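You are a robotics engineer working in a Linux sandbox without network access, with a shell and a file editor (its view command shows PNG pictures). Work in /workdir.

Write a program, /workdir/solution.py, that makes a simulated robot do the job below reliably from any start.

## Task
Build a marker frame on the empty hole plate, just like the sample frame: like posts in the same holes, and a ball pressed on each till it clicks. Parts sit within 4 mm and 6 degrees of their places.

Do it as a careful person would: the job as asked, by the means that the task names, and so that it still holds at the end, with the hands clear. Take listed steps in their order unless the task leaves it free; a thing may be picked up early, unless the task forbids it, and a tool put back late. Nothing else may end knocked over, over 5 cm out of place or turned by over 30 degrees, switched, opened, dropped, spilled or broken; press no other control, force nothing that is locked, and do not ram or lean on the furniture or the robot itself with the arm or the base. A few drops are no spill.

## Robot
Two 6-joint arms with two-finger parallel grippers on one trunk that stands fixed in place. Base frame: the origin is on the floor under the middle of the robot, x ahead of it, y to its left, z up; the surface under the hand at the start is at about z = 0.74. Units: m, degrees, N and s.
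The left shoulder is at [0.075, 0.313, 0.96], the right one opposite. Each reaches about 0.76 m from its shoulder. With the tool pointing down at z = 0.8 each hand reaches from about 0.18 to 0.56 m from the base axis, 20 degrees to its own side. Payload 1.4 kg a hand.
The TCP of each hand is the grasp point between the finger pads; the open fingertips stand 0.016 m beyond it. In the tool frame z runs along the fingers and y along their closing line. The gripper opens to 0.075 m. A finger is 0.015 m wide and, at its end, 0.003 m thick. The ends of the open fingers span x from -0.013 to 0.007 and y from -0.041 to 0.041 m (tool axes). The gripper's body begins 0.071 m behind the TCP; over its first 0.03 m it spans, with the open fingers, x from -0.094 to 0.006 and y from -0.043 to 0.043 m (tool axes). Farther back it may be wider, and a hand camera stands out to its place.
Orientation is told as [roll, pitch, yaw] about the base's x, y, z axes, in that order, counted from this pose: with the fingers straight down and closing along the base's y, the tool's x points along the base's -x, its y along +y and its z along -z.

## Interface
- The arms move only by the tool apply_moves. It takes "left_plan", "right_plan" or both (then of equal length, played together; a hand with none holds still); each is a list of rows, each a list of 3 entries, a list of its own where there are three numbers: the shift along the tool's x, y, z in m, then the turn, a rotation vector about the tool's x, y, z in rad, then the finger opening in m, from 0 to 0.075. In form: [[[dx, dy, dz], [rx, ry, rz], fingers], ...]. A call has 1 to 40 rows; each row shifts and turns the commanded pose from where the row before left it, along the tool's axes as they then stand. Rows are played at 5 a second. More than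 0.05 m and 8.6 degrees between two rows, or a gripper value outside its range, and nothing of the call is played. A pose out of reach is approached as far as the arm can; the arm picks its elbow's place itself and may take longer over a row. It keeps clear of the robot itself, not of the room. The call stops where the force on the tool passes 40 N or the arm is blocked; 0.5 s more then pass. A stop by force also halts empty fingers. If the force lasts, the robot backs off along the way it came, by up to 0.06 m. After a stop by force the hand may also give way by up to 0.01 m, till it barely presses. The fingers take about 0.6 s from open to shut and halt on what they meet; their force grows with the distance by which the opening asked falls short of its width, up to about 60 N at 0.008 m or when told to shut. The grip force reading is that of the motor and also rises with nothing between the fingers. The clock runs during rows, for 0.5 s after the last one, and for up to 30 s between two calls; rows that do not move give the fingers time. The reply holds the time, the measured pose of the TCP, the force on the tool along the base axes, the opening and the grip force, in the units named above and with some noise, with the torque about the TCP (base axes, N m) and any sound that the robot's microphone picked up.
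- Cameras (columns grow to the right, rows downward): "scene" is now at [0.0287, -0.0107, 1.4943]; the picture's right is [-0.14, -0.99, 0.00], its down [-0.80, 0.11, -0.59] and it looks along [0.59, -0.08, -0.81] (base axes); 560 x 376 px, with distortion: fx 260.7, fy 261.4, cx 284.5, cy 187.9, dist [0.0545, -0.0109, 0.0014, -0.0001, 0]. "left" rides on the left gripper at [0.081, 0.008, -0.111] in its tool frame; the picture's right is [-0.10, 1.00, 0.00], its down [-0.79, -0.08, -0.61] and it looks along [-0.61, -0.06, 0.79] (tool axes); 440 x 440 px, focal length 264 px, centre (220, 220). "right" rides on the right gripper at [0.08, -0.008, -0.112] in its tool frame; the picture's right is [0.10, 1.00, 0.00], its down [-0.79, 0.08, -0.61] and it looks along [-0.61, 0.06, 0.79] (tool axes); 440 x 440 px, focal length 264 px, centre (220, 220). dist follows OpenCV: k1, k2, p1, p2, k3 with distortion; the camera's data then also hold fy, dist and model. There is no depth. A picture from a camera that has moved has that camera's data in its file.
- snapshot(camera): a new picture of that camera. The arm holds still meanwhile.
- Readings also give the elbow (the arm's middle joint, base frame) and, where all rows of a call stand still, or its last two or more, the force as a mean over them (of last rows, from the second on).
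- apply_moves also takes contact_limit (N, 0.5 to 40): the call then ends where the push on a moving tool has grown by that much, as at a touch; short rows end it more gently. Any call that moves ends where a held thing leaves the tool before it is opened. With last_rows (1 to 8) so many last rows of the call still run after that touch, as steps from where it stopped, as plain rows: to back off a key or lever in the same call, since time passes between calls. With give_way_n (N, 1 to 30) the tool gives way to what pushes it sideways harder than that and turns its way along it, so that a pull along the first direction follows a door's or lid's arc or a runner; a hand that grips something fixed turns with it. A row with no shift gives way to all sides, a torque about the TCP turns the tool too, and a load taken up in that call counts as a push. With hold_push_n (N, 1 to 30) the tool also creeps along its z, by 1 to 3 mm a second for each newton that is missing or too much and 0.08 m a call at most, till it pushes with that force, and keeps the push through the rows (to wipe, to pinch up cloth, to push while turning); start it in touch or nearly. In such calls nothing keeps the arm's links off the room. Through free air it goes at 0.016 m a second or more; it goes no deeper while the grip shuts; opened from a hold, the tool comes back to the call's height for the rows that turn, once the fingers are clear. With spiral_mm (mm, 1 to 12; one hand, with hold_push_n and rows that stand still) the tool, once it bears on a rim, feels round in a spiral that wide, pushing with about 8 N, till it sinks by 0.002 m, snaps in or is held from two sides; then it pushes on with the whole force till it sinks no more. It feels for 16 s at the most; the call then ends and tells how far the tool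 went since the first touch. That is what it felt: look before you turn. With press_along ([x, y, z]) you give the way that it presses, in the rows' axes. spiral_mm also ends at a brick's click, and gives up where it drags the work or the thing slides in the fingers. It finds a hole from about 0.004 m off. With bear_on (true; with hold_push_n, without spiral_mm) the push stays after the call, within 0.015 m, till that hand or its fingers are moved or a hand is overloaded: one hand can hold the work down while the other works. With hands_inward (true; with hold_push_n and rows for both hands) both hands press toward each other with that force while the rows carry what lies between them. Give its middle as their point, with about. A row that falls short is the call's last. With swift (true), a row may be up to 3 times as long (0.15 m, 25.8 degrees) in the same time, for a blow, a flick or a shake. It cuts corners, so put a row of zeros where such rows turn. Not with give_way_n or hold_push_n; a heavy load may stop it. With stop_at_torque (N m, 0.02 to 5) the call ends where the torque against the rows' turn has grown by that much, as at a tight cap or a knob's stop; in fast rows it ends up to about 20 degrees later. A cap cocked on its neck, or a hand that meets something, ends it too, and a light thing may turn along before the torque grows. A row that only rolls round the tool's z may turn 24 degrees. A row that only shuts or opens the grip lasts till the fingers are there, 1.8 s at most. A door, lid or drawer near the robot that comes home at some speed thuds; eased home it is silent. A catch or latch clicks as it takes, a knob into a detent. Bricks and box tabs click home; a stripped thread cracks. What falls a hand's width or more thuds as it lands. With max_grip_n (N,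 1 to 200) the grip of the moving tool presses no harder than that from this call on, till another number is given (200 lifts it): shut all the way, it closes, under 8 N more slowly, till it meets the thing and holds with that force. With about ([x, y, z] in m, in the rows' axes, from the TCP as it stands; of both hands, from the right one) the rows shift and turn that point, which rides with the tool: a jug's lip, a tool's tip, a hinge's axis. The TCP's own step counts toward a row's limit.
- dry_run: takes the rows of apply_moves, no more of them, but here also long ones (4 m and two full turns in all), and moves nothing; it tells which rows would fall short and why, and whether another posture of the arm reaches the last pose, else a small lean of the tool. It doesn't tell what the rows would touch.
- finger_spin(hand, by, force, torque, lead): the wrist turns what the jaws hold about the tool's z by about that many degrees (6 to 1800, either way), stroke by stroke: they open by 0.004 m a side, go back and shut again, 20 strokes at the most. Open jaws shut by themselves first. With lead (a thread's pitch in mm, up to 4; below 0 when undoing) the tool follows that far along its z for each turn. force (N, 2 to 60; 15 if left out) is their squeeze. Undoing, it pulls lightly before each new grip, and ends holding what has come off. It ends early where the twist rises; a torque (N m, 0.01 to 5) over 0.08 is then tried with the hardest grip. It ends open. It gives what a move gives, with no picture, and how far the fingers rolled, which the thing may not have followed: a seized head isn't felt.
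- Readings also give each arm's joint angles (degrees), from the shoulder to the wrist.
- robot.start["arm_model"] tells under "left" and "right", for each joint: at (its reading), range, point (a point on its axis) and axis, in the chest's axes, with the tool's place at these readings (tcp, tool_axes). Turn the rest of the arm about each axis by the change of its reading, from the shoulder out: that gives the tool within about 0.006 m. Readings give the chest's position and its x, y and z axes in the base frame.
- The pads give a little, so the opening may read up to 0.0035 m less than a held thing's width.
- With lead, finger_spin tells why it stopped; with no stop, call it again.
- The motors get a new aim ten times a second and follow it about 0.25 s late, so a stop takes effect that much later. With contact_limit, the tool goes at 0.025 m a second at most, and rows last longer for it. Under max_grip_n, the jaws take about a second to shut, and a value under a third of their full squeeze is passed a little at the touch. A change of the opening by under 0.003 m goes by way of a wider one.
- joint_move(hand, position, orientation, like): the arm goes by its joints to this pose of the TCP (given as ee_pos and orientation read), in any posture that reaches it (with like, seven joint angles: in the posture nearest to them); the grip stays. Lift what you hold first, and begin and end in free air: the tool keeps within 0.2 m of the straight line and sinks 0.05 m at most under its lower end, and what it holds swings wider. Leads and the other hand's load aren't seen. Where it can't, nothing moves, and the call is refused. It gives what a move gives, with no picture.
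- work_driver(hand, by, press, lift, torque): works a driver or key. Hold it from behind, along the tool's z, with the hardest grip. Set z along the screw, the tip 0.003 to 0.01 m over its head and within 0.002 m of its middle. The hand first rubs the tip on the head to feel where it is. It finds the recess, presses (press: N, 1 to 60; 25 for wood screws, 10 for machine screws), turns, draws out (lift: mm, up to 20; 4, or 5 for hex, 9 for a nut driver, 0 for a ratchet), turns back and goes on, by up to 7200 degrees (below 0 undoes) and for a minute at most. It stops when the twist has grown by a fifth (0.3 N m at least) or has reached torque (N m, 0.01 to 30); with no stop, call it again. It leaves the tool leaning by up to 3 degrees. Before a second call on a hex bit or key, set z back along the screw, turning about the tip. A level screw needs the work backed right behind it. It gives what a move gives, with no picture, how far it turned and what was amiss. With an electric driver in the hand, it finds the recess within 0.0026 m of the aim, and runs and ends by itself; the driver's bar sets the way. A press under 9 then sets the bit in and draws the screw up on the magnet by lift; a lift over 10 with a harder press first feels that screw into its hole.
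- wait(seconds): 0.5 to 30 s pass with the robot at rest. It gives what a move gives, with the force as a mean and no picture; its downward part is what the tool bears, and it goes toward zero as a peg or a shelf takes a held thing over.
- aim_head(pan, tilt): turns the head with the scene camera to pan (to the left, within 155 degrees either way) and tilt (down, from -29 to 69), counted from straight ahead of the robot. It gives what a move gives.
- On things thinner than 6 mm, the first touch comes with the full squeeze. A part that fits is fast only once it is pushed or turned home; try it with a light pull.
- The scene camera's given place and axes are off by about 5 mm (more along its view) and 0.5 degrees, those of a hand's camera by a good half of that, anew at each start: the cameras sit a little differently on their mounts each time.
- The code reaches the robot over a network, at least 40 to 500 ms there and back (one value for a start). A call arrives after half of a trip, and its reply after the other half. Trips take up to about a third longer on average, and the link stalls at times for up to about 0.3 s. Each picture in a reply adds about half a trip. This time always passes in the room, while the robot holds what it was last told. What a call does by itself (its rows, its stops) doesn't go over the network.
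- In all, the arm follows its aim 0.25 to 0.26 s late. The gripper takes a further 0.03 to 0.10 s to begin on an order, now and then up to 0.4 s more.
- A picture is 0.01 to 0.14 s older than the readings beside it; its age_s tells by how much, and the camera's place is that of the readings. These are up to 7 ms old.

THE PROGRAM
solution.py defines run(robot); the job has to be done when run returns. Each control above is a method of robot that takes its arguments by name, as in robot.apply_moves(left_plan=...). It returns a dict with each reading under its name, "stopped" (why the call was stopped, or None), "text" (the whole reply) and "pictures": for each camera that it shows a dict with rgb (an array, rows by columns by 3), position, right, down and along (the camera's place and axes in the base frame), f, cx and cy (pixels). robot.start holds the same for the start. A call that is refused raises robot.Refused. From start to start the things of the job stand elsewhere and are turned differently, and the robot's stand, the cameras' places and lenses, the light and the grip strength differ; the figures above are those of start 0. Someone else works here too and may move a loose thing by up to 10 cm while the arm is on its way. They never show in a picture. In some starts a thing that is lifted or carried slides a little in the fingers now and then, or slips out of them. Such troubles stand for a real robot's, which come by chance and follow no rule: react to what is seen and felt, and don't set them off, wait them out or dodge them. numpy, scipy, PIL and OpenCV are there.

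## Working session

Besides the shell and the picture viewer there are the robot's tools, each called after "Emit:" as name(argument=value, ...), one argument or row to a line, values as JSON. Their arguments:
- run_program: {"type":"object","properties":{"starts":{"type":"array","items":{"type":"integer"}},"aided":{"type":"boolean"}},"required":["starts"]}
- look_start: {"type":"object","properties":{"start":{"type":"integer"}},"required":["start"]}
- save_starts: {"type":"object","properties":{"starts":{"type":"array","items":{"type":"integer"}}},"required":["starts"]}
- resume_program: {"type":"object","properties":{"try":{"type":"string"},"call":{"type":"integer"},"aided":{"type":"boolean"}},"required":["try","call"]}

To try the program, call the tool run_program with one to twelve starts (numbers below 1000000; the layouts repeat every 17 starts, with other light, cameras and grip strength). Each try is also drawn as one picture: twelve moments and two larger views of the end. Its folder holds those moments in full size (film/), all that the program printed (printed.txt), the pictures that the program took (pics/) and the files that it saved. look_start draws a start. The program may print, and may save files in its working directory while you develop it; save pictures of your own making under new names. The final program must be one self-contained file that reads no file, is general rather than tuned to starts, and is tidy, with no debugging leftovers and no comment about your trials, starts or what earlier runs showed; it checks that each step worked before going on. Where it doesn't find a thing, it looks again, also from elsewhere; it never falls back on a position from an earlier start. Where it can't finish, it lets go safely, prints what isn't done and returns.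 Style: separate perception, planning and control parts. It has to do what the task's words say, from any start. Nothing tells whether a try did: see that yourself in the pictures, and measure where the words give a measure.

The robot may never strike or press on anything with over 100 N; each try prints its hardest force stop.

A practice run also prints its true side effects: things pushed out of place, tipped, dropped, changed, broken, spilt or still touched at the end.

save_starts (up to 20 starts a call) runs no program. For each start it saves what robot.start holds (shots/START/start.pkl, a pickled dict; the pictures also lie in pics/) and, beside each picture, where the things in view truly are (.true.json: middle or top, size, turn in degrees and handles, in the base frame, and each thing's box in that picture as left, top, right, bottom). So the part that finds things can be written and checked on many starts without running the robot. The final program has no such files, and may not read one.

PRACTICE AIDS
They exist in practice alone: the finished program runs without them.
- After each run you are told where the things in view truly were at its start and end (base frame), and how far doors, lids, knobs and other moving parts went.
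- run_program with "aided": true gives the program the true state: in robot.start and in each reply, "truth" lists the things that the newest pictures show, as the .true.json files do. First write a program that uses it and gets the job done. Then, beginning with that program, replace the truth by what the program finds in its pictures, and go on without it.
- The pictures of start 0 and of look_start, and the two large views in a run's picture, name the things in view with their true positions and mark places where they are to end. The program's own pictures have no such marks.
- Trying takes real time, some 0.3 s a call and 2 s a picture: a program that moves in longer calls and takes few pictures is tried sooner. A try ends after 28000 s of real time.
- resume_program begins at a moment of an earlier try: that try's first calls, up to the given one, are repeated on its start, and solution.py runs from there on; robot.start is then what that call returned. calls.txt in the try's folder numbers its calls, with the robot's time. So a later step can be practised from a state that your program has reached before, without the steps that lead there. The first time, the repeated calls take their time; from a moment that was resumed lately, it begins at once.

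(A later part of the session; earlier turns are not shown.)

```bash
cd /workdir; ls -la . src dev runs; wc -l src/*; cat src/p0_head.py src/p1_kin.py
```

```text
.:
total 36
drwxr-xr-x  8 agent agent 4096 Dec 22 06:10 .
drwxr-xr-x 22 root  root  4096 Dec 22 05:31 ..
drwxr-xr-x  4 agent agent 4096 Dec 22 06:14 dev
drwxr-xr-x  2 agent agent 4096 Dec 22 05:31 pics
drwxr-xr-x 12 agent agent 4096 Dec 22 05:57 runs
drwxr-xr-x 19 agent agent 4096 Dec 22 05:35 shots
-rw-r--r--  1 agent agent 1089 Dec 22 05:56 solution.py
drwxr-xr-x  2 agent agent 4096 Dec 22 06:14 src
drwxr-xr-x  3 agent agent 4096 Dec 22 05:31 start0

dev:
total 272
drwxr-xr-x 4 agent agent   4096 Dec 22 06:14 .
drwxr-xr-x 8 agent agent   4096 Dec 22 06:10 ..
drwxr-xr-x 2 agent agent   4096 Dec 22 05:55 __pycache__
-rwxr-xr-x 1 agent agent     53 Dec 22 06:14 build.sh
-rw-r--r-- 1 agent agent 147758 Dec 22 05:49 cal.pkl
-rw-r--r-- 1 agent agent   1314 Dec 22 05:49 cal_extract.py
-rw-r--r-- 1 agent agent   1710 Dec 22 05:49 cal_fit.py
-rw-r--r-- 1 agent agent   3162 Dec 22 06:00 cal_fit2.py
-rw-r--r-- 1 agent agent   1523 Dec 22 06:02 col.py
-rw-r--r-- 1 agent agent   1708 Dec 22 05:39 fitfk.py
-rw-r--r-- 1 agent agent   3137 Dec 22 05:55 kin.py
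-rw-r--r-- 1 agent agent  45384 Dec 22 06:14 main.py
-rw-r--r-- 1 agent agent   1028 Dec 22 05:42 mont.py
-rw-r--r-- 1 agent agent   2679 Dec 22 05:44 pnp0.py
-rw-r--r-- 1 agent agent   1023 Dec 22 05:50 reach.py
-rw-r--r-- 1 agent agent   1285 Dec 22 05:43 rings0.py
-rw-r--r-- 1 agent agent    767 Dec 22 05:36 sheet.py
-rw-r--r-- 1 agent agent   1569 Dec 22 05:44 stiff.py
-rw-r--r-- 1 agent agent   1329 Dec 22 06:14 t_scene.py
-rw-r--r-- 1 agent agent   1597 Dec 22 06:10 tips.py
drwxr-xr-x 2 agent agent   4096 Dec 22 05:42 v

runs:
total 48
drwxr-xr-x 12 agent agent 4096 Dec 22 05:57 .
drwxr-xr-x  8 agent agent 4096 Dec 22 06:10 ..
drwxr-xr-x  3 agent agent 4096 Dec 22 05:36 002_start7
drwxr-xr-x  4 agent agent 4096 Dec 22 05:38 003_start0
drwxr-xr-x  4 agent agent 4096 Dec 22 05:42 004_start0
drwxr-xr-x  4 agent agent 4096 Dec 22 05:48 005_start0
drwxr-xr-x  4 agent agent 4096 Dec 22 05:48 005_start13
drwxr-xr-x  4 agent agent 4096 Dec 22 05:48 005_start2
drwxr-xr-x  4 agent agent 4096 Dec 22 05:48 005_start8
drwxr-xr-x  4 agent agent 4096 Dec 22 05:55 006_start0
drwxr-xr-x  4 agent agent 4096 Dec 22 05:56 007_start0
drwxr-xr-x  4 agent agent 4096 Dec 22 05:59 008_start0

src:
total 56
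drwxr-xr-x 2 agent agent  4096 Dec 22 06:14 .
drwxr-xr-x 8 agent agent  4096 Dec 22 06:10 ..
-rw-r--r-- 1 agent agent  7786 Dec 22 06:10 p0_head.py
-rw-r--r-- 1 agent agent  5218 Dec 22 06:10 p1_kin.py
-rw-r--r-- 1 agent agent 32380 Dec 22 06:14 p2_see.py
  244 src/p0_head.py
  125 src/p1_kin.py
  673 src/p2_see.py
 1042 total
"""Build a marker frame on the empty hole plate, like the sample frame.

The head camera tells roughly where things are.  The hand cameras measure them
exactly; the white rings of the plate also show how far each hand truly is
from where its motors say.  Every part is then picked, measured in the fingers,
lined up over its hole or stud and pressed home, and the result is looked at.

Sections: geometry, things, kinematics, perception, planning, control, the job.
Lengths are in metres and angles in radians.
"""
from dataclasses import dataclass, field, replace
from functools import cached_property

import cv2
import numpy as np
from scipy.optimize import least_squares, linear_sum_assignment
from scipy.spatial.transform import Rotation

# =============================================================================
# Geometry
# =============================================================================

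MM = 0.001
DEG = np.pi / 180
UP = np.array([0.0, 0.0, 1.0])
X, Y, Z = range(3)


def norm(v):
    return np.linalg.norm(v, axis=-1)


def unit(v):
    return v / np.maximum(norm(v), 1e-12)[..., None]


def dot(a, b):
    return np.sum(a * b, axis=-1)


def ramp(value, low, high):
    """0 at low, 1 at high, level beyond them."""
    return np.clip((value - low) / (high - low), 0, 1)


def angle_between(a, b):
    return np.arccos(np.clip(dot(unit(a), unit(b)), -1, 1))


def heading(angle):
    """Level unit vectors at these angles from the x axis."""
    angle = np.asarray(angle, float)
    return np.stack([np.cos(angle), np.sin(angle), np.zeros_like(angle)], -1)


def turn(vector):
    return Rotation.from_rotvec(vector).as_matrix()


def turn_vector(matrix):
    return Rotation.from_matrix(matrix).as_rotvec()


def turn_about(axis, angle):
    """Rotation matrices about one coordinate axis, for any array of angles."""
    angle = np.asarray(angle, float)
    j, k = (axis + 1) % 3, (axis + 2) % 3
    matrix = np.zeros(angle.shape + (3, 3))
    matrix[..., axis, axis] = 1
    matrix[..., j, j] = matrix[..., k, k] = np.cos(angle)
    matrix[..., k, j] = np.sin(angle)
    matrix[..., j, k] = -np.sin(angle)
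    return matrix


def turn_between(a, b):
    """The smallest rotation that takes direction a to direction b."""
    return turn(unit(np.cross(a, b)) * angle_between(a, b))


def across(axis):
    """Two unit vectors at right angles to the axis and to each other."""
    first = unit(np.cross([0.0, 1.0, 0.0] if abs(axis[Y]) < 0.9 else UP, axis))
    return first, np.cross(axis, first)


def grid_of(*ranges):
    """All combinations of the given values, one to a row."""
    return np.stack(np.meshgrid(*ranges, indexing="ij"), -1).reshape(-1, len(ranges))


def spread(reach, step):
    count = int(round(reach / step))
    return np.arange(-count, count + 1) * step


@dataclass(frozen=True)
class Pose:
    """A rigid placement, or an array of them."""
    rot: np.ndarray
    pos: np.ndarray

    def __matmul__(self, other):
        return Pose(self.rot @ other.rot, self.place(other.pos))

    def __getitem__(self, index):
        return Pose(self.rot[index], self.pos[index])

    def place(self, points):
        return self.pos + np.einsum("...ij,...j->...i", self.rot, points)

    def place_all(self, points):
        """Every point under every pose."""
        return self.pos[..., None, :] + points @ np.swapaxes(self.rot, -1, -2)

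    def inverse(self):
        back = np.swapaxes(self.rot, -1, -2)
        return Pose(back, -np.einsum("...ij,...j->...i", back, self.pos))

    def shifted(self, shift):
        pos = self.pos + shift
        return Pose(np.broadcast_to(self.rot, pos.shape + (3,)), pos)

    def turned(self, rot, about):
        return Pose(rot @ self.rot, about + rot @ (self.pos - about))

    @property
    def yaw(self):
        return np.arctan2(self.rot[..., Y, X], self.rot[..., X, X])


def level_pose(x, y, z, yaw):
    return Pose(turn_about(Z, yaw), np.stack(np.broadcast_arrays(x, y, z), -1).astype(float))


# =============================================================================
# Things
# =============================================================================

TABLE_Z = 0.74
PLATE_Z = TABLE_Z + 20 * MM
WORK_AREA = np.array([[0.21, -0.53], [0.93, 0.53]])

# The plate's frame lies on its top, amid the holes, x along the lettered side.
HOLES = np.array([[(i - 1.5) * 0.05, (j - 1) * 0.05, 0] for j in range(3) for i in range(4)])
HOLE_NAMES = [letter + digit for digit in "123" for letter in "ABCD"]
RING_RADIUS = 7.28 * MM
PLATE_MIDDLE = np.array([-5, -4, 0]) * MM
PLATE_HALF = np.array([101, 76]) * MM
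CORNER_MARK = np.array([-96.5, -72, 0]) * MM
HOLDER_HALF = np.array([64, 47]) * MM
HOLDER_HEIGHTS = (12 * MM, 20 * MM)

STUD_LENGTH, STUD_RADIUS = 9 * MM, 2.5 * MM
SOCKET_RADIUS = 7 * MM


@dataclass(frozen=True)
class Kind:
    """A sort of part.  Its origin is a post's shoulder or a ball's middle."""
    name: str
    colour: str
    radius: float
    body: float      # length of the coloured body above the origin
    below: float     # from the origin down to the foot's or socket's end
    stroke: float    # how far it travels from first entering to being home

    @property
    def above(self):
        return self.body + STUD_LENGTH if self.body else self.radius


BALL = Kind("ball", "pale", 12 * MM, 0.0, 20 * MM, STUD_LENGTH)
POSTS = tuple(Kind(name + " post", colour, 6.5 * MM, body * MM, 15 * MM, 15 * MM)
              for name, colour, body in
              (("short", "red", 26), ("medium", "yellow", 44), ("long", "blue", 62)))
LYING_BALL_TILT = 73 * DEG


@dataclass(frozen=True, eq=False)
class Part:
    kind: Kind
    origin: np.ndarray
    axis: np.ndarray = field(default_factory=UP.copy)

    def at(self, height):
        return self.origin + height * self.axis

    def moved(self, pose):
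        return Part(self.kind, pose.place(self.origin), pose.rot @ self.axis)

    @property
    def middle(self):
        return self.at(self.kind.body / 2)

    @property
    def tip(self):
        """The end that goes first into the hole or onto the stud."""
        return self.at(-self.kind.below)

    @property
    def tilt(self):
        return angle_between(self.axis, UP)

    @property
    def upright(self):
        return self.tilt < 20 * DEG


def seated(kind, plate, hole, post_kind=None):
    """A part as it sits when home: a post in the hole, or a ball on that post."""
    height = post_kind.body + BALL.below if kind is BALL else 0.0
    return Part(kind, HOLES[hole] + height * UP).moved(plate)


def covers(pose, half, points, margin=0.0):
    """Whether points lie over the rectangle of this half size about the pose."""
    local = pose.inverse().place(points)
    return np.all(np.abs(local[..., :2]) < half + margin, axis=-1)


def plate_middle(plate):
    return Pose(plate.rot, plate.place(PLATE_MIDDLE))


# The fingers in the tool frame: wedges with one edge along z.
FINGER_TIP = np.array([4.5, 1.5, 16.0]) * MM   # y counts from the inner face
FINGER_NEAR_X = 7 * MM
FINGER_Z = np.array([-70, -48, -6, 8, 16]) * MM
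FINGER_FAR_X = np.array([-76, -54, -17, -7, 1]) * MM
FINGER_THICKNESS = np.array([24, 22.5, 6.5, 4, 3]) * MM
FULL_OPENING = 75 * MM


def inside_hand(points, opening, margin):
    """Whether points of the tool frame lie in the fingers or the gripper's body."""
    x, y, z = points[..., X], np.abs(points[..., Y]) - opening / 2, points[..., Z]
    finger = ((z < FINGER_Z[-1] + margin) & (y > -margin)
              & (y < np.interp(z, FINGER_Z, FINGER_THICKNESS) + margin)
              & (x > np.interp(z, FINGER_Z, FINGER_FAR_X) - margin))
    body = (z < -58 * MM) & (np.abs(points[..., Y]) < max(opening / 2 + 28 * MM, 48 * MM))
    return (finger | body) & (x < FINGER_NEAR_X + margin) & (x > -0.1)


# =============================================================================
# Kinematics
# =============================================================================

SIDES = {"left": 1, "right": -1}
TOOL_DOWN = np.diag([-1.0, 1.0, -1.0])
SHOULDER = np.array([0.06, 0.3, 0.9593])
SHOULDER_OFFSET, UPPER_ARM, WRIST = 0.02, 0.264, 0.0742
FOREARM, FOREARM_BEND = np.hypot(0.245, 0.06), np.arctan2(0.06, 0.245)
WRIST_TO_TCP = np.array([0.044, 0.0, 0.1657])
JOINT_RANGE = np.array([[-100, -25, 34, -80, 12, -110], [110, 100, 166, 82, 168, 110]]) * DEG


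def tool_rotation(tilt, yaw):
    """Fingers closing level, leaning by tilt so that they point along yaw."""
    return turn_about(Z, yaw) @ turn_about(Y, -np.asarray(tilt)) @ TOOL_DOWN


def shoulder_of(side):
    return SHOULDER * [1, side, 1]


def bearing(side, point):
    """Direction of a point as seen from the shoulder."""
    offset = point - shoulder_of(side)
    return np.arctan2(offset[..., Y], offset[..., X])


def forward(q, side):
    """Tool pose for joint angles (the wrist's yaw reads 90 degrees when straight)."""
    upper = q[..., 1]
    fore = upper + q[..., 2] - FOREARM_BEND
    pitch = q[..., 1:4].sum(-1)
    out = (SHOULDER_OFFSET + UPPER_ARM * np.sin(upper) + FOREARM * np.sin(fore)
           + WRIST * np.sin(pitch))
    high = UPPER_ARM * np.cos(upper) + FOREARM * np.cos(fore) + WRIST * np.cos(pitch)
    swing = -side * q[..., 0]
    rot = (turn_about(Z, swing) @ turn_about(Y, pitch)
           @ turn_about(X, -side * (q[..., 4] - np.pi / 2)) @ turn_about(Z, -side * q[..., 5]))
    wrist = shoulder_of(side) + heading(swing) * out[..., None] + UP * high[..., None]
    return Pose(rot, wrist + rot @ WRIST_TO_TCP)


def inverse(pose, side):
    """Joint angles for tool poses; NaN where the arm is too short."""
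    wrist = pose.pos - pose.rot @ WRIST_TO_TCP - shoulder_of(side)
    swing = np.arctan2(wrist[..., Y], wrist[..., X])
    rot = turn_about(Z, -swing) @ pose.rot
    pitch = np.arctan2(rot[..., X, Z], rot[..., Z, Z]) % (2 * np.pi)
    yaw = np.arcsin(np.clip(-rot[..., Y, Z], -1, 1))
    roll = np.arctan2(rot[..., Y, X], rot[..., Y, Y])
    out = norm(wrist[..., :2]) - SHOULDER_OFFSET - WRIST * np.sin(pitch)
    high = wrist[..., Z] - WRIST * np.cos(pitch)
    cosine = (out ** 2 + high ** 2 - UPPER_ARM ** 2 - FOREARM ** 2) / (2 * UPPER_ARM * FOREARM)
    bend = np.arccos(np.where(np.abs(cosine) <= 1, cosine, np.nan))
    upper = np.arctan2(out, high) - np.arctan2(FOREARM * np.sin(bend),
                                               UPPER_ARM + FOREARM * np.cos(bend))
    elbow = bend + FOREARM_BEND
    return np.stack([-side * swing, upper, elbow, pitch - upper - elbow,
                     np.pi / 2 - side * yaw, -side * roll], -1)


def in_range(q, slack=0.0):
    return np.all((q > JOINT_RANGE[0] - slack) & (q < JOINT_RANGE[1] + slack), axis=-1)


def jacobian(q, side, point):
    """How a point of the tool frame moves, and the tool turns, with each joint."""
    step = 1e-5
    here, there = forward(q, side), forward(q + step * np.eye(6), side)
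    return np.vstack([(there.place(point) - here.place(point)).T,
                      turn_vector(there.rot @ here.rot.T).T]) / step


def weight_torques(q):
    """Rough torques (N m) of the arm's own weight on its six joints."""
    upper = np.sin(q[..., 1])
    fore = np.sin(q[..., 1] + q[..., 2] - FOREARM_BEND)
    pitch, yaw = q[..., 1:4].sum(-1), q[..., 4] - np.pi / 2
    wrist = np.sin(pitch) * (0.87 + 0.62 * np.cos(yaw))
    elbow = wrist + 4.9 * fore
    none = np.zeros_like(upper)
    return np.stack([none, elbow + 8.3 * upper, elbow, wrist,
                     0.62 * np.cos(pitch) * np.sin(yaw), none], -1)


@dataclass(frozen=True)
class ArmModel:
    """How the true tool pose follows from what the motors read."""
    side: int
    values: np.ndarray

    # Joint zeros, sag per N m, the shoulder's shift and lean, the tool's shift and turn.
    SPREAD = np.concatenate([np.array([0.6, 0.6, 0.5, 2.2, 1.8, 2.0]) * DEG,
                             np.array([0.04, 0.08, 0.25, 0.25]) * DEG,
                             np.array([7, 4, 2.5]) * MM, np.array([0.4, 0.4]) * DEG,
                             np.full(3, 1.0 * MM), np.full(3, 0.25 * DEG)])

    @classmethod
    def typical(cls, side):
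        values = np.zeros(len(cls.SPREAD))
        values[6:10] = np.array([0.02, 0.07, 0.35, 0.3]) * DEG
        values[13:15] = np.array([0.4 * side, -0.7]) * DEG
        return cls(side, values)

    @cached_property
    def mount(self):
        rot, shoulder = turn([*self.values[13:15], 0]), shoulder_of(self.side)
        return Pose(rot, shoulder - rot @ shoulder + self.values[10:13])

    @cached_property
    def flange(self):
        return Pose(turn(self.values[18:21]), self.values[15:18])

    def joint_errors(self, q):
        return self.values[:6] + weight_torques(q) * np.r_[0, self.values[6:10], 0]

    def pose(self, q):
        return self.mount @ forward(q + self.joint_errors(q), self.side) @ self.flange

    def joints(self, pose):
        true = inverse(self.mount.inverse() @ pose @ self.flange.inverse(), self.side)
        return true - self.joint_errors(true - self.joint_errors(true))
```

```bash
cd /workdir; cat src/p2_see.py
```

```text
# =============================================================================
# Perception: pictures
# =============================================================================

TABLE_COLOUR = np.array([0.85, 1.0, 0.86])   # under white light, green set to 1


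def table_colour(rgb):
    """The table's colour in a picture, or None if too little of it shows."""
    r, g, b = np.moveaxis(rgb.astype(np.float32), -1, 0)
    green = (g > 0.535 * (r + b)) & (g > r) & (g > b) & (g > 60)
    return np.median(rgb[green], axis=0) if green.sum() > 4000 else None


def camera_pose(picture):
    axes = np.stack([picture["right"], picture["down"], picture["along"]], 1)
    return Pose(Rotation.from_matrix(axes).as_matrix(), np.array(picture["position"], float))


def sample(image, pixels, outside=0.0):
    """Interpolated values of an image at any array of (column, row) places."""
    flat = np.nan_to_num(pixels.reshape(-1, 2), nan=-9).astype(np.float32)
    width = 1024
    padded = np.zeros((-(-max(len(flat), 1) // width) * width, 2), np.float32)
    padded[:len(flat)] = flat
    values = cv2.remap(image, padded.reshape(-1, width, 2), None, cv2.INTER_LINEAR,
                       borderMode=cv2.BORDER_CONSTANT, borderValue=(outside,) * 3)
    return values.reshape(len(padded), -1)[:len(flat)].reshape(pixels.shape[:-1] + image.shape[2:])


class View:
    """A white-balanced picture with its camera, and the hand if that is in it."""

    def __init__(self, picture, camera, table, tool=None, opening=None):
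        self.camera, self.tool, self.opening = camera, tool, opening
        self.focal = np.array([picture["f"], picture.get("fy", picture["f"])])
        self.centre = np.array([picture["cx"], picture["cy"]]) - 0.5
        self.distortion = np.array(picture.get("dist", np.zeros(5)), float)
        self.rgb = (picture["rgb"] * (TABLE_COLOUR / table)).astype(np.float32)
        self.size = np.array(self.rgb.shape[1::-1])

    @property
    def eye(self):
        return self.camera.pos

    def project(self, points):
        local = (points - self.eye) @ self.camera.rot
        flat = local[..., :2] / np.maximum(local[..., 2:], 1e-3)
        if self.distortion.any():
            k1, k2, p1, p2, k3 = self.distortion
            x, y = flat[..., 0], flat[..., 1]
            r2 = np.minimum(x * x + y * y, 4.0)
            radial = 1 + r2 * (k1 + r2 * (k2 + r2 * k3))
            flat = np.stack([x * radial + 2 * p1 * x * y + p2 * (r2 + 2 * x * x),
                             y * radial + 2 * p2 * x * y + p1 * (r2 + 2 * y * y)], -1)
        return flat * self.focal + self.centre

    def rays(self, pixels):
        flat = ((pixels - self.centre) / self.focal).reshape(-1, 1, 2)
        flat = cv2.undistortPoints(flat, np.eye(3), self.distortion).reshape(pixels.shape)
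        return unit(np.concatenate([flat, np.ones_like(flat[..., :1])], -1)) @ self.camera.rot.T

    def at_height(self, points, z):
        """Where the lines of sight through these points come to height z."""
        rays = points - self.eye
        return self.eye + rays * ((z - self.eye[Z]) / np.minimum(rays[..., Z], -1e-4))[..., None]

    def shows(self, points, margin=1.5 * MM):
        """Whether points are in the picture and not behind the hand."""
        pixels = self.project(points)
        shown = np.all((pixels > 3) & (pixels < self.size - 4), axis=-1)
        if self.tool is not None:
            to_tool = self.tool.inverse()
            eye = to_tool.place(self.eye)
            rays = to_tool.place(points) - eye
            depths = np.minimum(np.arange(0.06, 0.175, 0.0025), norm(rays)[..., None])
            along = eye + unit(rays)[..., None, :] * depths[..., None]
            shown &= ~inside_hand(along, self.opening, margin).any(-1)
        return shown

    @cached_property
    def likeness(self):
        """For each colour that matters, how much every pixel looks like it (0 to 1)."""
        r, g, b = np.moveaxis(self.rgb, -1, 0)
        light = (r + g + b) / 3
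        hue = (g - b) / np.maximum(r - b, 0.05)
        warmth = (r - b) / np.maximum(light, 0.2)
        greenness = (g - (r + b) / 2) / np.maximum(light, 0.2)
        maps = {
            "red": ramp(r - g, 0.08, 0.28) * ramp(hue, 0.42, 0.28),
            "orange": ramp(r - b, 0.4, 0.8) * ramp(hue, 0.2, 0.3) * ramp(hue, 0.65, 0.55),
            "yellow": ramp(np.minimum(r, g) - b, 0.22, 0.42) * ramp(hue, 0.48, 0.6)
            * ramp(warmth, 0.35, 0.6),
            "blue": ramp(b - r, 0.12, 0.35),
            "beige": ramp(warmth, 0.07, 0.13) * ramp(greenness, 0.1, 0.06) * ramp(light, 0.7, 0.95),
            "pale": ramp(greenness, 0.125, 0.06) * ramp(np.abs(warmth), 0.15, 0.08)
            * ramp(light, 0.45, 0.65),
            "green": ramp(greenness, 0.07, 0.12) * ramp(np.abs(warmth), 0.3, 0.15)
            * ramp(light, 0.3, 0.45),
            "dark": ramp(self.rgb.max(-1), 0.6, 0.35),
        }
        return {name: image.astype(np.float32) for name, image in maps.items()}

    @cached_property
    def contrast(self):
        """Linear colour mixes, in which an edge of that colour keeps its exact place."""
        r, g, b = np.moveaxis(self.rgb, -1, 0)
        light = (r + g + b) / 3
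        return {"red": r - g, "yellow": (r + g) / 2 - b, "blue": b - r, "dark": -light,
                "white": self.rgb.min(-1),
                "any": np.stack([light, r + b - 2 * g, 1.2 * (r - b)], -1)}


class Chart:
    """A picture redrawn on a level plane, as if seen from straight above."""

    def __init__(self, view, low, high, cell, z):
        self.low, self.cell = np.array(low[:2]), cell
        xs, ys = np.meshgrid(np.arange(low[X], high[X], cell), np.arange(low[Y], high[Y], cell))
        self.points = np.stack([xs, ys, np.full_like(xs, z)], -1)
        self.pixels = view.project(self.points)
        step = 1 if view.tool is None else 4
        shown = view.shows(self.points[::step, ::step], 3 * MM).astype(np.float32)
        self.shown = cv2.resize(shown, xs.shape[::-1], interpolation=cv2.INTER_LINEAR)

    def draw(self, image):
        return sample(image, self.pixels)

    def read(self, drawing, points):
        return sample(drawing, (points[..., :2] - self.low) / self.cell)

    def offsets(self, reach):
        """The (x, y) places of the cells of a square filter."""
        steps = spread(reach, self.cell)
        return np.stack(np.meshgrid(steps, steps), -1)


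def contrast_filter(inside, outside):
    return (inside / inside.sum() - outside / outside.sum()).astype(np.float32)


# =============================================================================
# Perception: plates, holders and clutter
# =============================================================================

def find_rectangles(chart, drawing, half, count, least):
    """Level poses (yaw up to a half turn) of the best matching rectangles."""
    offsets = chart.offsets(norm(half) + 12 * MM)
    yaws = np.arange(0, 180, 3) * DEG
    scores = []
    for yaw in yaws:
        beyond = np.max(np.abs(offsets @ turn_about(Z, yaw)[:2, :2]) - half, axis=-1)
        kernel = contrast_filter((beyond < 0) & (beyond > -20 * MM), (beyond > 0) & (beyond < 10 * MM))
        scores.append(cv2.filter2D(drawing, -1, kernel))
    best, yaw_index = np.max(scores, axis=0), np.argmax(scores, axis=0)
    found = []
    while len(found) < count and best.max() > least:
        cell = np.unravel_index(best.argmax(), best.shape)
        found.append(level_pose(*chart.points[cell], yaws[yaw_index[cell]]))
        best[norm(chart.points - chart.points[cell]) < 1.8 * half.min()] = 0
    return found


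def ring_response(view, chart):
    distance = norm(chart.offsets(13 * MM))
    kernel = contrast_filter(np.abs(distance - RING_RADIUS) < 1.3 * MM,
                             (distance < 4 * MM) | (np.abs(distance - 11.5 * MM) < 1.3 * MM))
    return cv2.filter2D(chart.draw(view.contrast["white"]), -1, kernel) * chart.shown


def search_plate(view, guess, reach, swing):
    """The level pose near the guess that best explains rings, outline and corner mark.

    Returns it with its score and, for each hole, the nearest ring and its strength.
    """
    span = reach + 0.15
    chart = Chart(view, guess.pos - span, guess.pos + span, 1.5 * MM, PLATE_Z)
    rings = ring_response(view, chart)
    rings = np.clip(rings / max(np.percentile(rings, 99.95), 0.05), 0, 1).astype(np.float32)
    soft_rings = cv2.GaussianBlur(cv2.dilate(rings, np.ones((5, 5))), (0, 0), 1.5)
    mark = cv2.GaussianBlur(chart.draw(view.likeness["orange"]), (0, 0), 3)
    dark = (chart.draw(view.likeness["dark"]) - 0.5) * chart.shown

    steps = grid_of(spread(reach, 3 * MM), spread(reach, 3 * MM), spread(swing, 1.5 * DEG))
    poses = level_pose(guess.pos[X] + steps[:, 0], guess.pos[Y] + steps[:, 1], PLATE_Z,
                       guess.yaw + steps[:, 2])
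    border = np.array([[x, y, 0] for x in (-1, -0.5, 0, 0.5, 1) for y in (-1, -0.33, 0.33, 1)
                       if 1 in (abs(x), abs(y))])
    inner = PLATE_MIDDLE + border * [*(PLATE_HALF - 6 * MM), 0]
    scores = (chart.read(soft_rings, poses.place_all(HOLES)).sum(-1)
              + 4 * chart.read(mark, poses.place(CORNER_MARK))
              + 8 * chart.read(dark, poses.place_all(inner)).mean(-1))
    pose = poses[scores.argmax()]

    around = np.pad(grid_of(*[spread(7 * MM, 0.5 * MM)] * 2), ((0, 0), (0, 1)))
    places = pose.place(HOLES)[:, None] + around
    strength = chart.read(rings, places)
    return pose, scores.max(), places[np.arange(len(HOLES)), strength.argmax(1)], strength.max(1)


def nudged(pose, change):
    return Pose(turn(change[3:]) @ pose.rot, pose.pos + change[:3])


@dataclass(frozen=True)
class PlateSight:
    """A plate as one picture shows it, with the covariance of (shift, turn)."""
    pose: Pose
    covariance: np.ndarray
    rings: int


def track_plate(view, guess):
    """Fit the plate's full pose to its white rings, from a guess a few mm off."""
    doubt = np.repeat([6 * MM, 1 * DEG], 3)
    spokes = np.tile(heading(np.arange(20) * 18 * DEG), (len(HOLES), 1))
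    hole_of = np.repeat(np.arange(len(HOLES)), 20)
    on_ring = HOLES[hole_of] + spokes * RING_RADIUS
    shown = view.shows(guess.place(on_ring), 2.5 * MM)
    change = np.zeros(6)
    for reach in (4.5 * MM, 3.2 * MM, 2.6 * MM):
        pose = nudged(guess, change * doubt)
        steps = np.linspace(-reach, reach, 25)
        profile = sample(view.contrast["white"], view.project(
            pose.place(on_ring[:, None] + spokes[:, None] * steps[:, None])))
        floor = np.maximum(profile[:, :3].min(1), profile[:, -3:].min(1))
        height = profile.max(1) - floor
        good = shown & (floor < 0.65) & (height > 0.2)
        if good.sum() < 20:
            return None
        weight = np.clip(profile - (floor + 0.4 * height)[:, None], 0, None)[good]
        ridge = on_ring[good] + spokes[good] * (weight @ steps / weight.sum(1))[:, None]
        seen = view.project(pose.place(ridge))
        tangent = view.project(pose.place(ridge + np.cross(UP, spokes[good]) * 1e-4)) - seen
        normal = unit(tangent[:, ::-1] * [1, -1])

        def misfit(values):
            pixels = view.project(nudged(guess, values * doubt).place(on_ring[good]))
            return np.concatenate([dot(pixels - seen, normal) / 0.25, values])

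        fit = least_squares(misfit, change, loss="soft_l1")
        change = fit.x
    agreeing = np.bincount(hole_of[good][np.abs(fit.fun[:-6]) < 2], minlength=len(HOLES))
    rings = int(np.sum(agreeing >= 8))
    if rings < 3 or agreeing.sum() < 0.7 * good.sum():
        return None
    covariance = np.linalg.inv(fit.jac.T @ fit.jac) * np.outer(doubt, doubt)
    return PlateSight(nudged(guess, change * doubt), covariance, rings)


def locate_plate(view, guess, reach):
    """The plate's pose in a hand camera's picture, when the guess may be far off."""
    pose, score, rings, strength = search_plate(view, guess, reach, 9 * DEG)
    clear = strength > 0.35
    if clear.sum() < 4 or score < 5:
        return None
    doubt = np.repeat([15 * MM, 4 * DEG], 3)
    seen = view.project(rings[clear])

    def misfit(values):
        pixels = view.project(nudged(pose, values * doubt).place(HOLES[clear]))
        return np.concatenate([(pixels - seen).ravel() / 0.7, values])

    change = least_squares(misfit, np.zeros(6), loss="soft_l1").x
    return track_plate(view, nudged(pose, change * doubt))


def find_plates(view):
    """Rough poses of the hole plates in the head camera's picture, the clearest first."""
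    chart = Chart(view, *WORK_AREA, 4 * MM, (TABLE_Z + PLATE_Z) / 2)
    found = []
    for middle in find_rectangles(chart, chart.draw(view.likeness["dark"]), PLATE_HALF, 4, 0.35):
        tries = []
        for yaw in (middle.yaw, middle.yaw + np.pi):
            pos = middle.pos - turn_about(Z, yaw) @ PLATE_MIDDLE
            tries.append(search_plate(view, level_pose(*pos, yaw), 12 * MM, 6 * DEG)[:2])
        found.append(max(tries, key=lambda result: result[1]))
    return [pose for pose, score in sorted(found, key=lambda result: -result[1]) if score > 8][:2]


def find_holders(view):
    chart = Chart(view, *WORK_AREA, 3 * MM, TABLE_Z + 12 * MM)
    return find_rectangles(chart, chart.draw(view.likeness["beige"]), HOLDER_HALF, 2, 0.45)


def find_bulky_things(view):
    """Pose and half size of each large coloured patch: labels, and clutter on the table."""
    chart = Chart(view, WORK_AREA[0], WORK_AREA[1] + [0, 0.1], 3 * MM, TABLE_Z)
    found = []
    for colour in ("red", "yellow", "blue"):
        mask = (chart.draw(view.likeness[colour]) > 0.3).astype(np.uint8)
        mask = cv2.morphologyEx(mask, cv2.MORPH_CLOSE, np.ones((5, 5)))
        mask = cv2.morphologyEx(mask, cv2.MORPH_OPEN, np.ones((8, 8)))
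        for contour in cv2.findContours(mask, cv2.RETR_EXTERNAL, cv2.CHAIN_APPROX_SIMPLE)[0]:
            middle, size, angle = cv2.minAreaRect(contour)
            half = np.array(size) * chart.cell / 2
            if half.prod() > (20 * MM) ** 2:
                place = chart.low + np.array(middle) * chart.cell
                found.append((level_pose(*place, TABLE_Z, angle * DEG), half))
    return found


# =============================================================================
# Perception: posts, balls and fingertips
# =============================================================================

def silhouette_scores(view, kind, middles, axes, likeness):
    """For many placements of a part: its colour within the outline, less that round it."""
    rays = unit(middles - view.eye)
    slant = dot(axes, rays)[:, None]
    lengthwise = unit(axes - rays * slant + 1e-6)
    crosswise = np.cross(rays, lengthwise) * kind.radius
    if kind is BALL:
        half_length = kind.radius
        circle = heading(np.arange(10) * 36 * DEG)[:, :2]
        inside, outside = np.vstack([0.3 * circle[::2], 0.75 * circle]), 1.35 * circle
    else:
        half_length = kind.body / 2 * np.sqrt(1 - slant ** 2) + kind.radius * np.abs(slant)
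< truncated lines 319-366 >
...art.shown.copy()
    found = []
    for _ in range(40):
        drawing = chart.draw(likeness)
        blobs = (cv2.GaussianBlur(drawing, (0, 0), blur)
                 - cv2.GaussianBlur(drawing, (0, 0), 3 * blur)) * untried
        if blobs.max() < 0.17:
            break
        seed = chart.points[np.unravel_index(blobs.argmax(), blobs.shape)]
        score, part = spot_part(view, kind, seed, 8 * MM + kind.body / 2, 1.5 * MM, support, likeness)
        untried[norm(chart.points - seed) < 2 * kind.radius] = 0
        if score > 0.45:
            found.append((score, part))
            paint_out(view, likeness, part, 1.5)
    return found


def arc(centre, radius, toward, sideways, angles):
    """Points and tangents of a circle, the angles counted from the direction toward."""
    cos, sin = np.cos(angles)[:, None], np.sin(angles)[:, None]
    return centre + radius * (cos * toward + sin * sideways), cos * sideways - sin * toward


def cylinder_outline(eye, part, low, high, radius):
    """The two sides of a cylinder on the part's axis, and a maker of arcs round it."""
    offset = eye - part.origin
    level = offset - dot(offset, part.axis) * part.axis
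    toward = unit(level + 1e-9)
    sideways = np.cross(part.axis, toward)
    edge = np.arccos(min(radius / norm(level), 0.9))
    heights = np.linspace(low + 2 * MM, high - 2 * MM, 4 + int((high - low) / (8 * MM)))
    feet = arc(part.origin, radius, toward, sideways, np.array([-edge, edge]))[0]
    points = (feet[:, None] + heights[:, None] * part.axis).reshape(-1, 3)

    def rim(height, far, angles, rim_radius=radius):
        return arc(part.at(height), rim_radius, -toward if far else toward, sideways,
                   np.array(angles) * DEG)

    return (points, np.broadcast_to(part.axis, points.shape)), rim


def outline(eye, part, viewpoint):
    """The edges of a part as (contrast, points, tangents, a point on their bright side).

    Which edges there are follows from viewpoint, the eye's height along the part's axis.
    """
    kind = part.kind
    whole, flanks = np.linspace(-65, 65, 11), [-70, -56, -42, 42, 56, 70]
    if kind is BALL:
        ray = part.origin - eye
        shrink = kind.radius / norm(ray)
        limb = arc(part.origin - unit(ray) * kind.radius * shrink,
                   kind.radius * np.sqrt(1 - shrink ** 2), *across(unit(ray)),
                   np.arange(40) * 9 * DEG)
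        neck = -np.sqrt(kind.radius ** 2 - SOCKET_RADIUS ** 2)
        sides, rim = cylinder_outline(eye, part, -kind.below, neck, SOCKET_RADIUS)
        inner = part.at((neck - kind.below) / 2)
        return [("any", *limb, part.origin), ("dark", *sides, inner),
                ("dark", *rim(-kind.below, viewpoint < -kind.below, whole), inner),
                ("dark", *rim(neck, False, whole[2:-2]), part.at(-2 * kind.below))]
    sides, rim = cylinder_outline(eye, part, 0, kind.body, kind.radius)
    over, under = viewpoint > kind.body, viewpoint < 0
    pieces = [(*sides, part.middle),
              (*rim(0, under, flanks if under else whole), part.middle),
              (*rim(kind.body, over, flanks if over else whole), part.middle)]
    if viewpoint > kind.body + 0.3 * norm(eye - part.origin):
        pieces.append((*rim(kind.body, False, [-50, -25, 0, 25, 50], STUD_RADIUS), part.at(-kind.body)))
    return [(kind.colour, *piece) for piece in pieces]


def clear_of_itself(eye, part, contrast, points):
    """Whether points of a ball's outline are not hidden by its own sphere or socket."""
    if part.kind is not BALL:
        return np.ones(len(points), bool)
    offsets = points - part.origin
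    if contrast == "any":
        return angle_between(offsets, -part.axis) > 44 * DEG
    rays = unit(points - eye)
    behind = dot(offsets, rays)
    return (behind < -1 * MM) | (norm(offsets - rays * behind[:, None]) > BALL.radius + 1.2 * MM)


def find_edges(view, contrast, pixels, normals, reach):
    """Along each normal: how far off the strongest fitting edge lies, and if there is one."""
    steps = spread(reach + 1.5, 0.25)
    profile = sample(view.contrast[contrast], pixels[:, None] + normals[:, None] * steps[:, None])
    fall = profile[:, :-4] - profile[:, 4:]
    energy = norm(fall) if contrast == "any" else np.maximum(fall, 0)
    steps = steps[2:-2]
    peak = np.argmax(energy * np.exp(-0.5 * (steps / (reach + 0.5)) ** 2) * (np.abs(steps) <= reach), 1)
    strength = energy[np.arange(len(peak)), peak]
    weight = (np.clip(energy - 0.5 * strength[:, None], 0, None) + 1e-9) \
        * (np.abs(steps - steps[peak][:, None]) <= 1.5)
    found = strength > (0.035 if contrast == "any" else 0.07)
    if contrast == "dark":
        within = pixels + normals * (steps[peak][:, None] - 2)
        found &= sample(view.likeness["dark"], within) > 0.6
    return weight @ steps / weight.sum(1), found


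@dataclass(frozen=True)
class Doubt:
    """How far a guess may be off: across, sideways and along its axis, and in two leans."""
    shift: tuple
    lean: tuple


def fit_part(view, guess, doubt, sideways=None, start=None, reaches=(4, 2.5, 1.5)):
    """Fit a part's outline to the picture.  Returns it and the share of edges that agree."""
    sideways = across(guess.axis)[0] if sideways is None else sideways
    forth = unit(np.cross(sideways, guess.axis))
    frame = np.array([forth, np.cross(guess.axis, forth), guess.axis])
    shift, lean = np.array(doubt.shift), np.array(doubt.lean)
    viewpoint = dot(view.eye - guess.origin, guess.axis)

    def placed(values):
        return Part(guess.kind, guess.origin + (values[:3] * shift) @ frame,
                    unit(guess.axis + (values[3:5] * lean) @ frame[:2]))

    values = np.zeros(6)
    if start is not None:
        values[:3] = frame @ (start.origin - guess.origin) / shift
        values[3:5] = frame[:2] @ start.axis / max(dot(start.axis, guess.axis), 0.3) / lean
    for reach in reaches:
        part = placed(values)
        seen, normals, usable, found = [], [], [], []
        for contrast, points, tangents, inner in outline(view.eye, part, viewpoint):
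            pixels = view.project(points)
            normal = unit((view.project(points + 1e-4 * tangents) - pixels)[:, ::-1] * [1, -1])
            normal *= np.sign(dot(normal, pixels - view.project(inner)))[:, None]
            offset, there = find_edges(view, contrast, pixels, normal, reach)
            seen.append(pixels + normal * offset[:, None])
            normals.append(normal)
            found.append(there)
            shown = view.shows(points, 1.2 * MM) & clear_of_itself(view.eye, part, contrast, points)
            usable.append(shown & (there | (contrast != "dark")))
        seen, normals, usable, found = map(np.concatenate, (seen, normals, usable, found))
        good = usable & found
        if good.sum() < 6:
            return guess, 0.0

        def gaps(trial):
            points = np.vstack([piece[1] for piece in outline(view.eye, placed(trial), viewpoint)])
            return dot(view.project(points[good]) - seen[good], normals[good]) + 0.12 * trial[5]

        def misfit(trial):
            gap = gaps(trial)
            softened = gap / (1 + (gap / (0.35 * reach)) ** 2) ** 0.4
            return np.concatenate([softened / (0.2 * np.sqrt(good.sum() / 8)), trial])

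        values = least_squares(misfit, values, diff_step=None, method="lm").x
    return placed(values), np.sum(np.abs(gaps(values)) < 0.7) / usable.sum()


def socket_axis(view, middle, plates):
    """A ball's axis, from where its black socket shows; and how plainly it shows."""
    ray = unit(middle - view.eye)
    first, second = across(ray)
    offsets = grid_of(*[spread(23 * MM, 1 * MM)] * 2)
    points = middle + offsets @ np.array([first, second])
    known = view.shows(points)
    on_ball = norm(offsets) < BALL.radius
    for plate in plates:
        for z in (TABLE_Z, PLATE_Z):
            known &= on_ball | ~covers(plate_middle(plate), PLATE_HALF, view.at_height(points, z), 3 * MM)
    evidence = (sample(view.likeness["dark"], view.project(points)) - 0.5) * known

    tilt, yaw = grid_of(np.array([30, 45, 60, 73, 85, 100, 120, 145, 170]), np.arange(0, 360, 6)).T * DEG
    tilt, yaw = np.r_[0, tilt], np.r_[0, yaw]
    axes = heading(yaw) * np.sin(tilt)[:, None] + UP * np.cos(tilt)[:, None]
    pointing = -axes @ np.array([first, second]).T
    sine, cosine = norm(pointing)[:, None], (axes @ ray)[:, None]
    along = unit(pointing) @ offsets.T
    aside = (unit(pointing)[:, ::-1] * [1, -1]) @ offsets.T
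    bulge = np.abs(cosine) * np.sqrt(np.maximum(SOCKET_RADIUS ** 2 - aside ** 2, 0))
    socket = ((np.abs(aside) < SOCKET_RADIUS) & (along > 10 * MM * sine - bulge)
              & (along < BALL.below * sine + bulge) & (~on_ball | (cosine > 0)))
    scores = socket @ evidence + 12 * (tilt == 0) + 4 * np.isclose(tilt, LYING_BALL_TILT)
    best = scores.argmax()
    return axes[best], scores[best]


def stud_end_first(view, post):
    """Turn a lying post's axis so that it runs from the broad foot to the thin stud."""
    def stub_width(end, outward):
        sideways = unit(np.cross(outward, end - view.eye))
        along, aside = np.meshgrid(np.linspace(7, 14, 8) * MM, spread(9 * MM, 0.5 * MM))
        points = end + along[..., None] * outward + aside[..., None] * sideways
        colours = sample(view.contrast["any"], view.project(points))
        ground = np.linspace(colours[:3].mean(0), colours[-3:].mean(0), len(colours))
        return np.mean(np.minimum(norm(colours - ground), 0.15) * (np.abs(aside) < 4.5 * MM))

    top = post.at(post.kind.body)
    if stub_width(post.origin, -post.axis) >= stub_width(top, post.axis):
        return post
    return Part(post.kind, top, -post.axis)


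def colour_cover(view, part):
    """The share of a post's body or a ball that shows its colour; NaN if it is hidden."""
    ray = unit(part.middle - view.eye)
    sideways = unit(np.cross(part.axis, ray)) * part.kind.radius
    lengthwise = np.cross(ray, sideways) if part.kind is BALL else part.axis * part.kind.body / 2
    pattern = grid_of(np.linspace(-0.7, 0.7, 7), [-0.4, 0, 0.4])
    points = part.middle + pattern @ np.array([lengthwise, sideways])
    shown = view.shows(points)
    if shown.mean() < 0.6:
        return np.nan
    return sample(view.likeness[part.kind.colour], view.project(points[shown])).mean()


def find_fingertip(view, sign):
    """The pixel of one fingertip in front of the plain table, or None."""
    tip = FINGER_TIP * [1, sign, 1] + [0, sign * view.opening / 2, 0]
    expected, root = view.project(view.tool.place(np.array([tip, tip + np.array([-5.5, 3 * sign, -20]) * MM])))
    forth = unit(expected - root)
    aside = forth[::-1] * [-1, 1]
    along, side = np.arange(-32, 24, 0.25), np.arange(-22, 22, 0.25)
    patch = sample(view.rgb, expected + along[:, None, None] * forth + side[:, None] * aside)[..., 1]
    finger, table = np.percentile(patch, 3), np.median(patch[-40:])
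    labels = cv2.connectedComponents((patch < (finger + table) / 2).astype(np.uint8))[1]
    if table < 0.6 or not labels[0].any():
        return None
    rows, columns = np.nonzero(labels == np.bincount(labels[0][labels[0] > 0]).argmax())
    end = rows > rows.max() - 12
    if not 140 < end.sum() < 330 or rows.max() > len(along) - 16:
        return None
    return (expected + forth * (along[0] + 0.25 * (rows[end].mean() + 5))
            + aside * (side[0] + 0.25 * columns[end].mean()))


def camera_shift(view):
    """How far a hand's camera sits from its given place (tool frame), by the fingertips."""
    pixels = [find_fingertip(view, sign) for sign in (-1, 1)]
    if any(pixel is None for pixel in pixels):
        return None
    rays = view.rays(np.array(pixels)) @ view.tool.rot
    span = np.array([0, view.opening + 2 * FINGER_TIP[Y], 0])
    depths = np.linalg.lstsq(np.stack([-rays[0], rays[1]], 1), span, rcond=None)[0]
    tips = rays * depths[:, None]
    shift = FINGER_TIP * [1, 0, 1] - tips.mean(0) - view.tool.inverse().place(view.eye)
    return shift if norm(tips[1] - tips[0] - span) < 1 * MM and norm(shift) < 14 * MM else None


# =============================================================================
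# Perception: the arms' true poses
# =============================================================================

class Calibration:
    """A Kalman filter over both arms' errors and the plate's place, fed by plate sights."""
    SIGHT_NOISE = np.diag(np.repeat([0.6 * MM, 0.12 * DEG], 3) ** 2)

    def __init__(self):
        size = len(ArmModel.SPREAD)
        self.slots = {side: slice(i * size, (i + 1) * size) for i, side in enumerate(SIDES.values())}
        self.state = np.concatenate([ArmModel.typical(side).values for side in self.slots] + [np.zeros(3)])
        self.covariance = np.diag(np.concatenate([ArmModel.SPREAD] * 2 + [np.ones(3)]) ** 2)
        self.models = {}
        self._publish()

    def _publish(self):
        self.models = {side: ArmModel(side, self.state[slot].copy()) for side, slot in self.slots.items()}

    @staticmethod
    def _plate_of(state):
        return level_pose(state[-3], state[-2], PLATE_Z, state[-1])

    @property
    def plate(self):
        return self._plate_of(self.state)

    def place_plate(self, pose, shift=10 * MM, swing=1.5 * DEG):
        """Start afresh from a rough pose of the plate."""
        self.state[-3:] = pose.pos[X], pose.pos[Y], pose.yaw
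        self.covariance[-3:, :] = self.covariance[:, -3:] = 0
        self.loosen_plate(shift, swing)

    def loosen_plate(self, shift, swing):
        self.covariance[-3:, -3:] += np.diag([shift, shift, swing]) ** 2

    def learn(self, side, q, tool, sight):
        """Take in a sight of the plate, made with joints q while the tool was thought at tool."""
        plate_in_tool = tool.inverse() @ sight.pose

        def misfit(state):
            seen = ArmModel(side, state[self.slots[side]]).pose(q) @ plate_in_tool
            plate = self._plate_of(state)
            return np.concatenate([seen.pos - plate.pos, turn_vector(seen.rot @ plate.rot.T)])

        def slopes(state):
            here = misfit(state)
            return here, np.array([misfit(state + step) - here for step in 1e-6 * np.eye(len(state))]).T / 1e-6

        noise = sight.covariance + self.SIGHT_NOISE
        error, slope = slopes(self.state)
        if error @ np.linalg.solve(slope @ self.covariance @ slope.T + noise, error) > 30:
            self.loosen_plate(30 * MM, 10 * DEG)
        state = self.state
        for _ in range(2):
            gain = self.covariance @ slope.T @ np.linalg.inv(slope @ self.covariance @ slope.T + noise)
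            state = self.state - gain @ (error + slope @ (self.state - state))
            error, slope = slopes(state)
        keep = np.eye(len(state)) - gain @ slope
        self.covariance = keep @ self.covariance @ keep.T + gain @ noise @ gain.T
        self.state = state
        self._publish()
```

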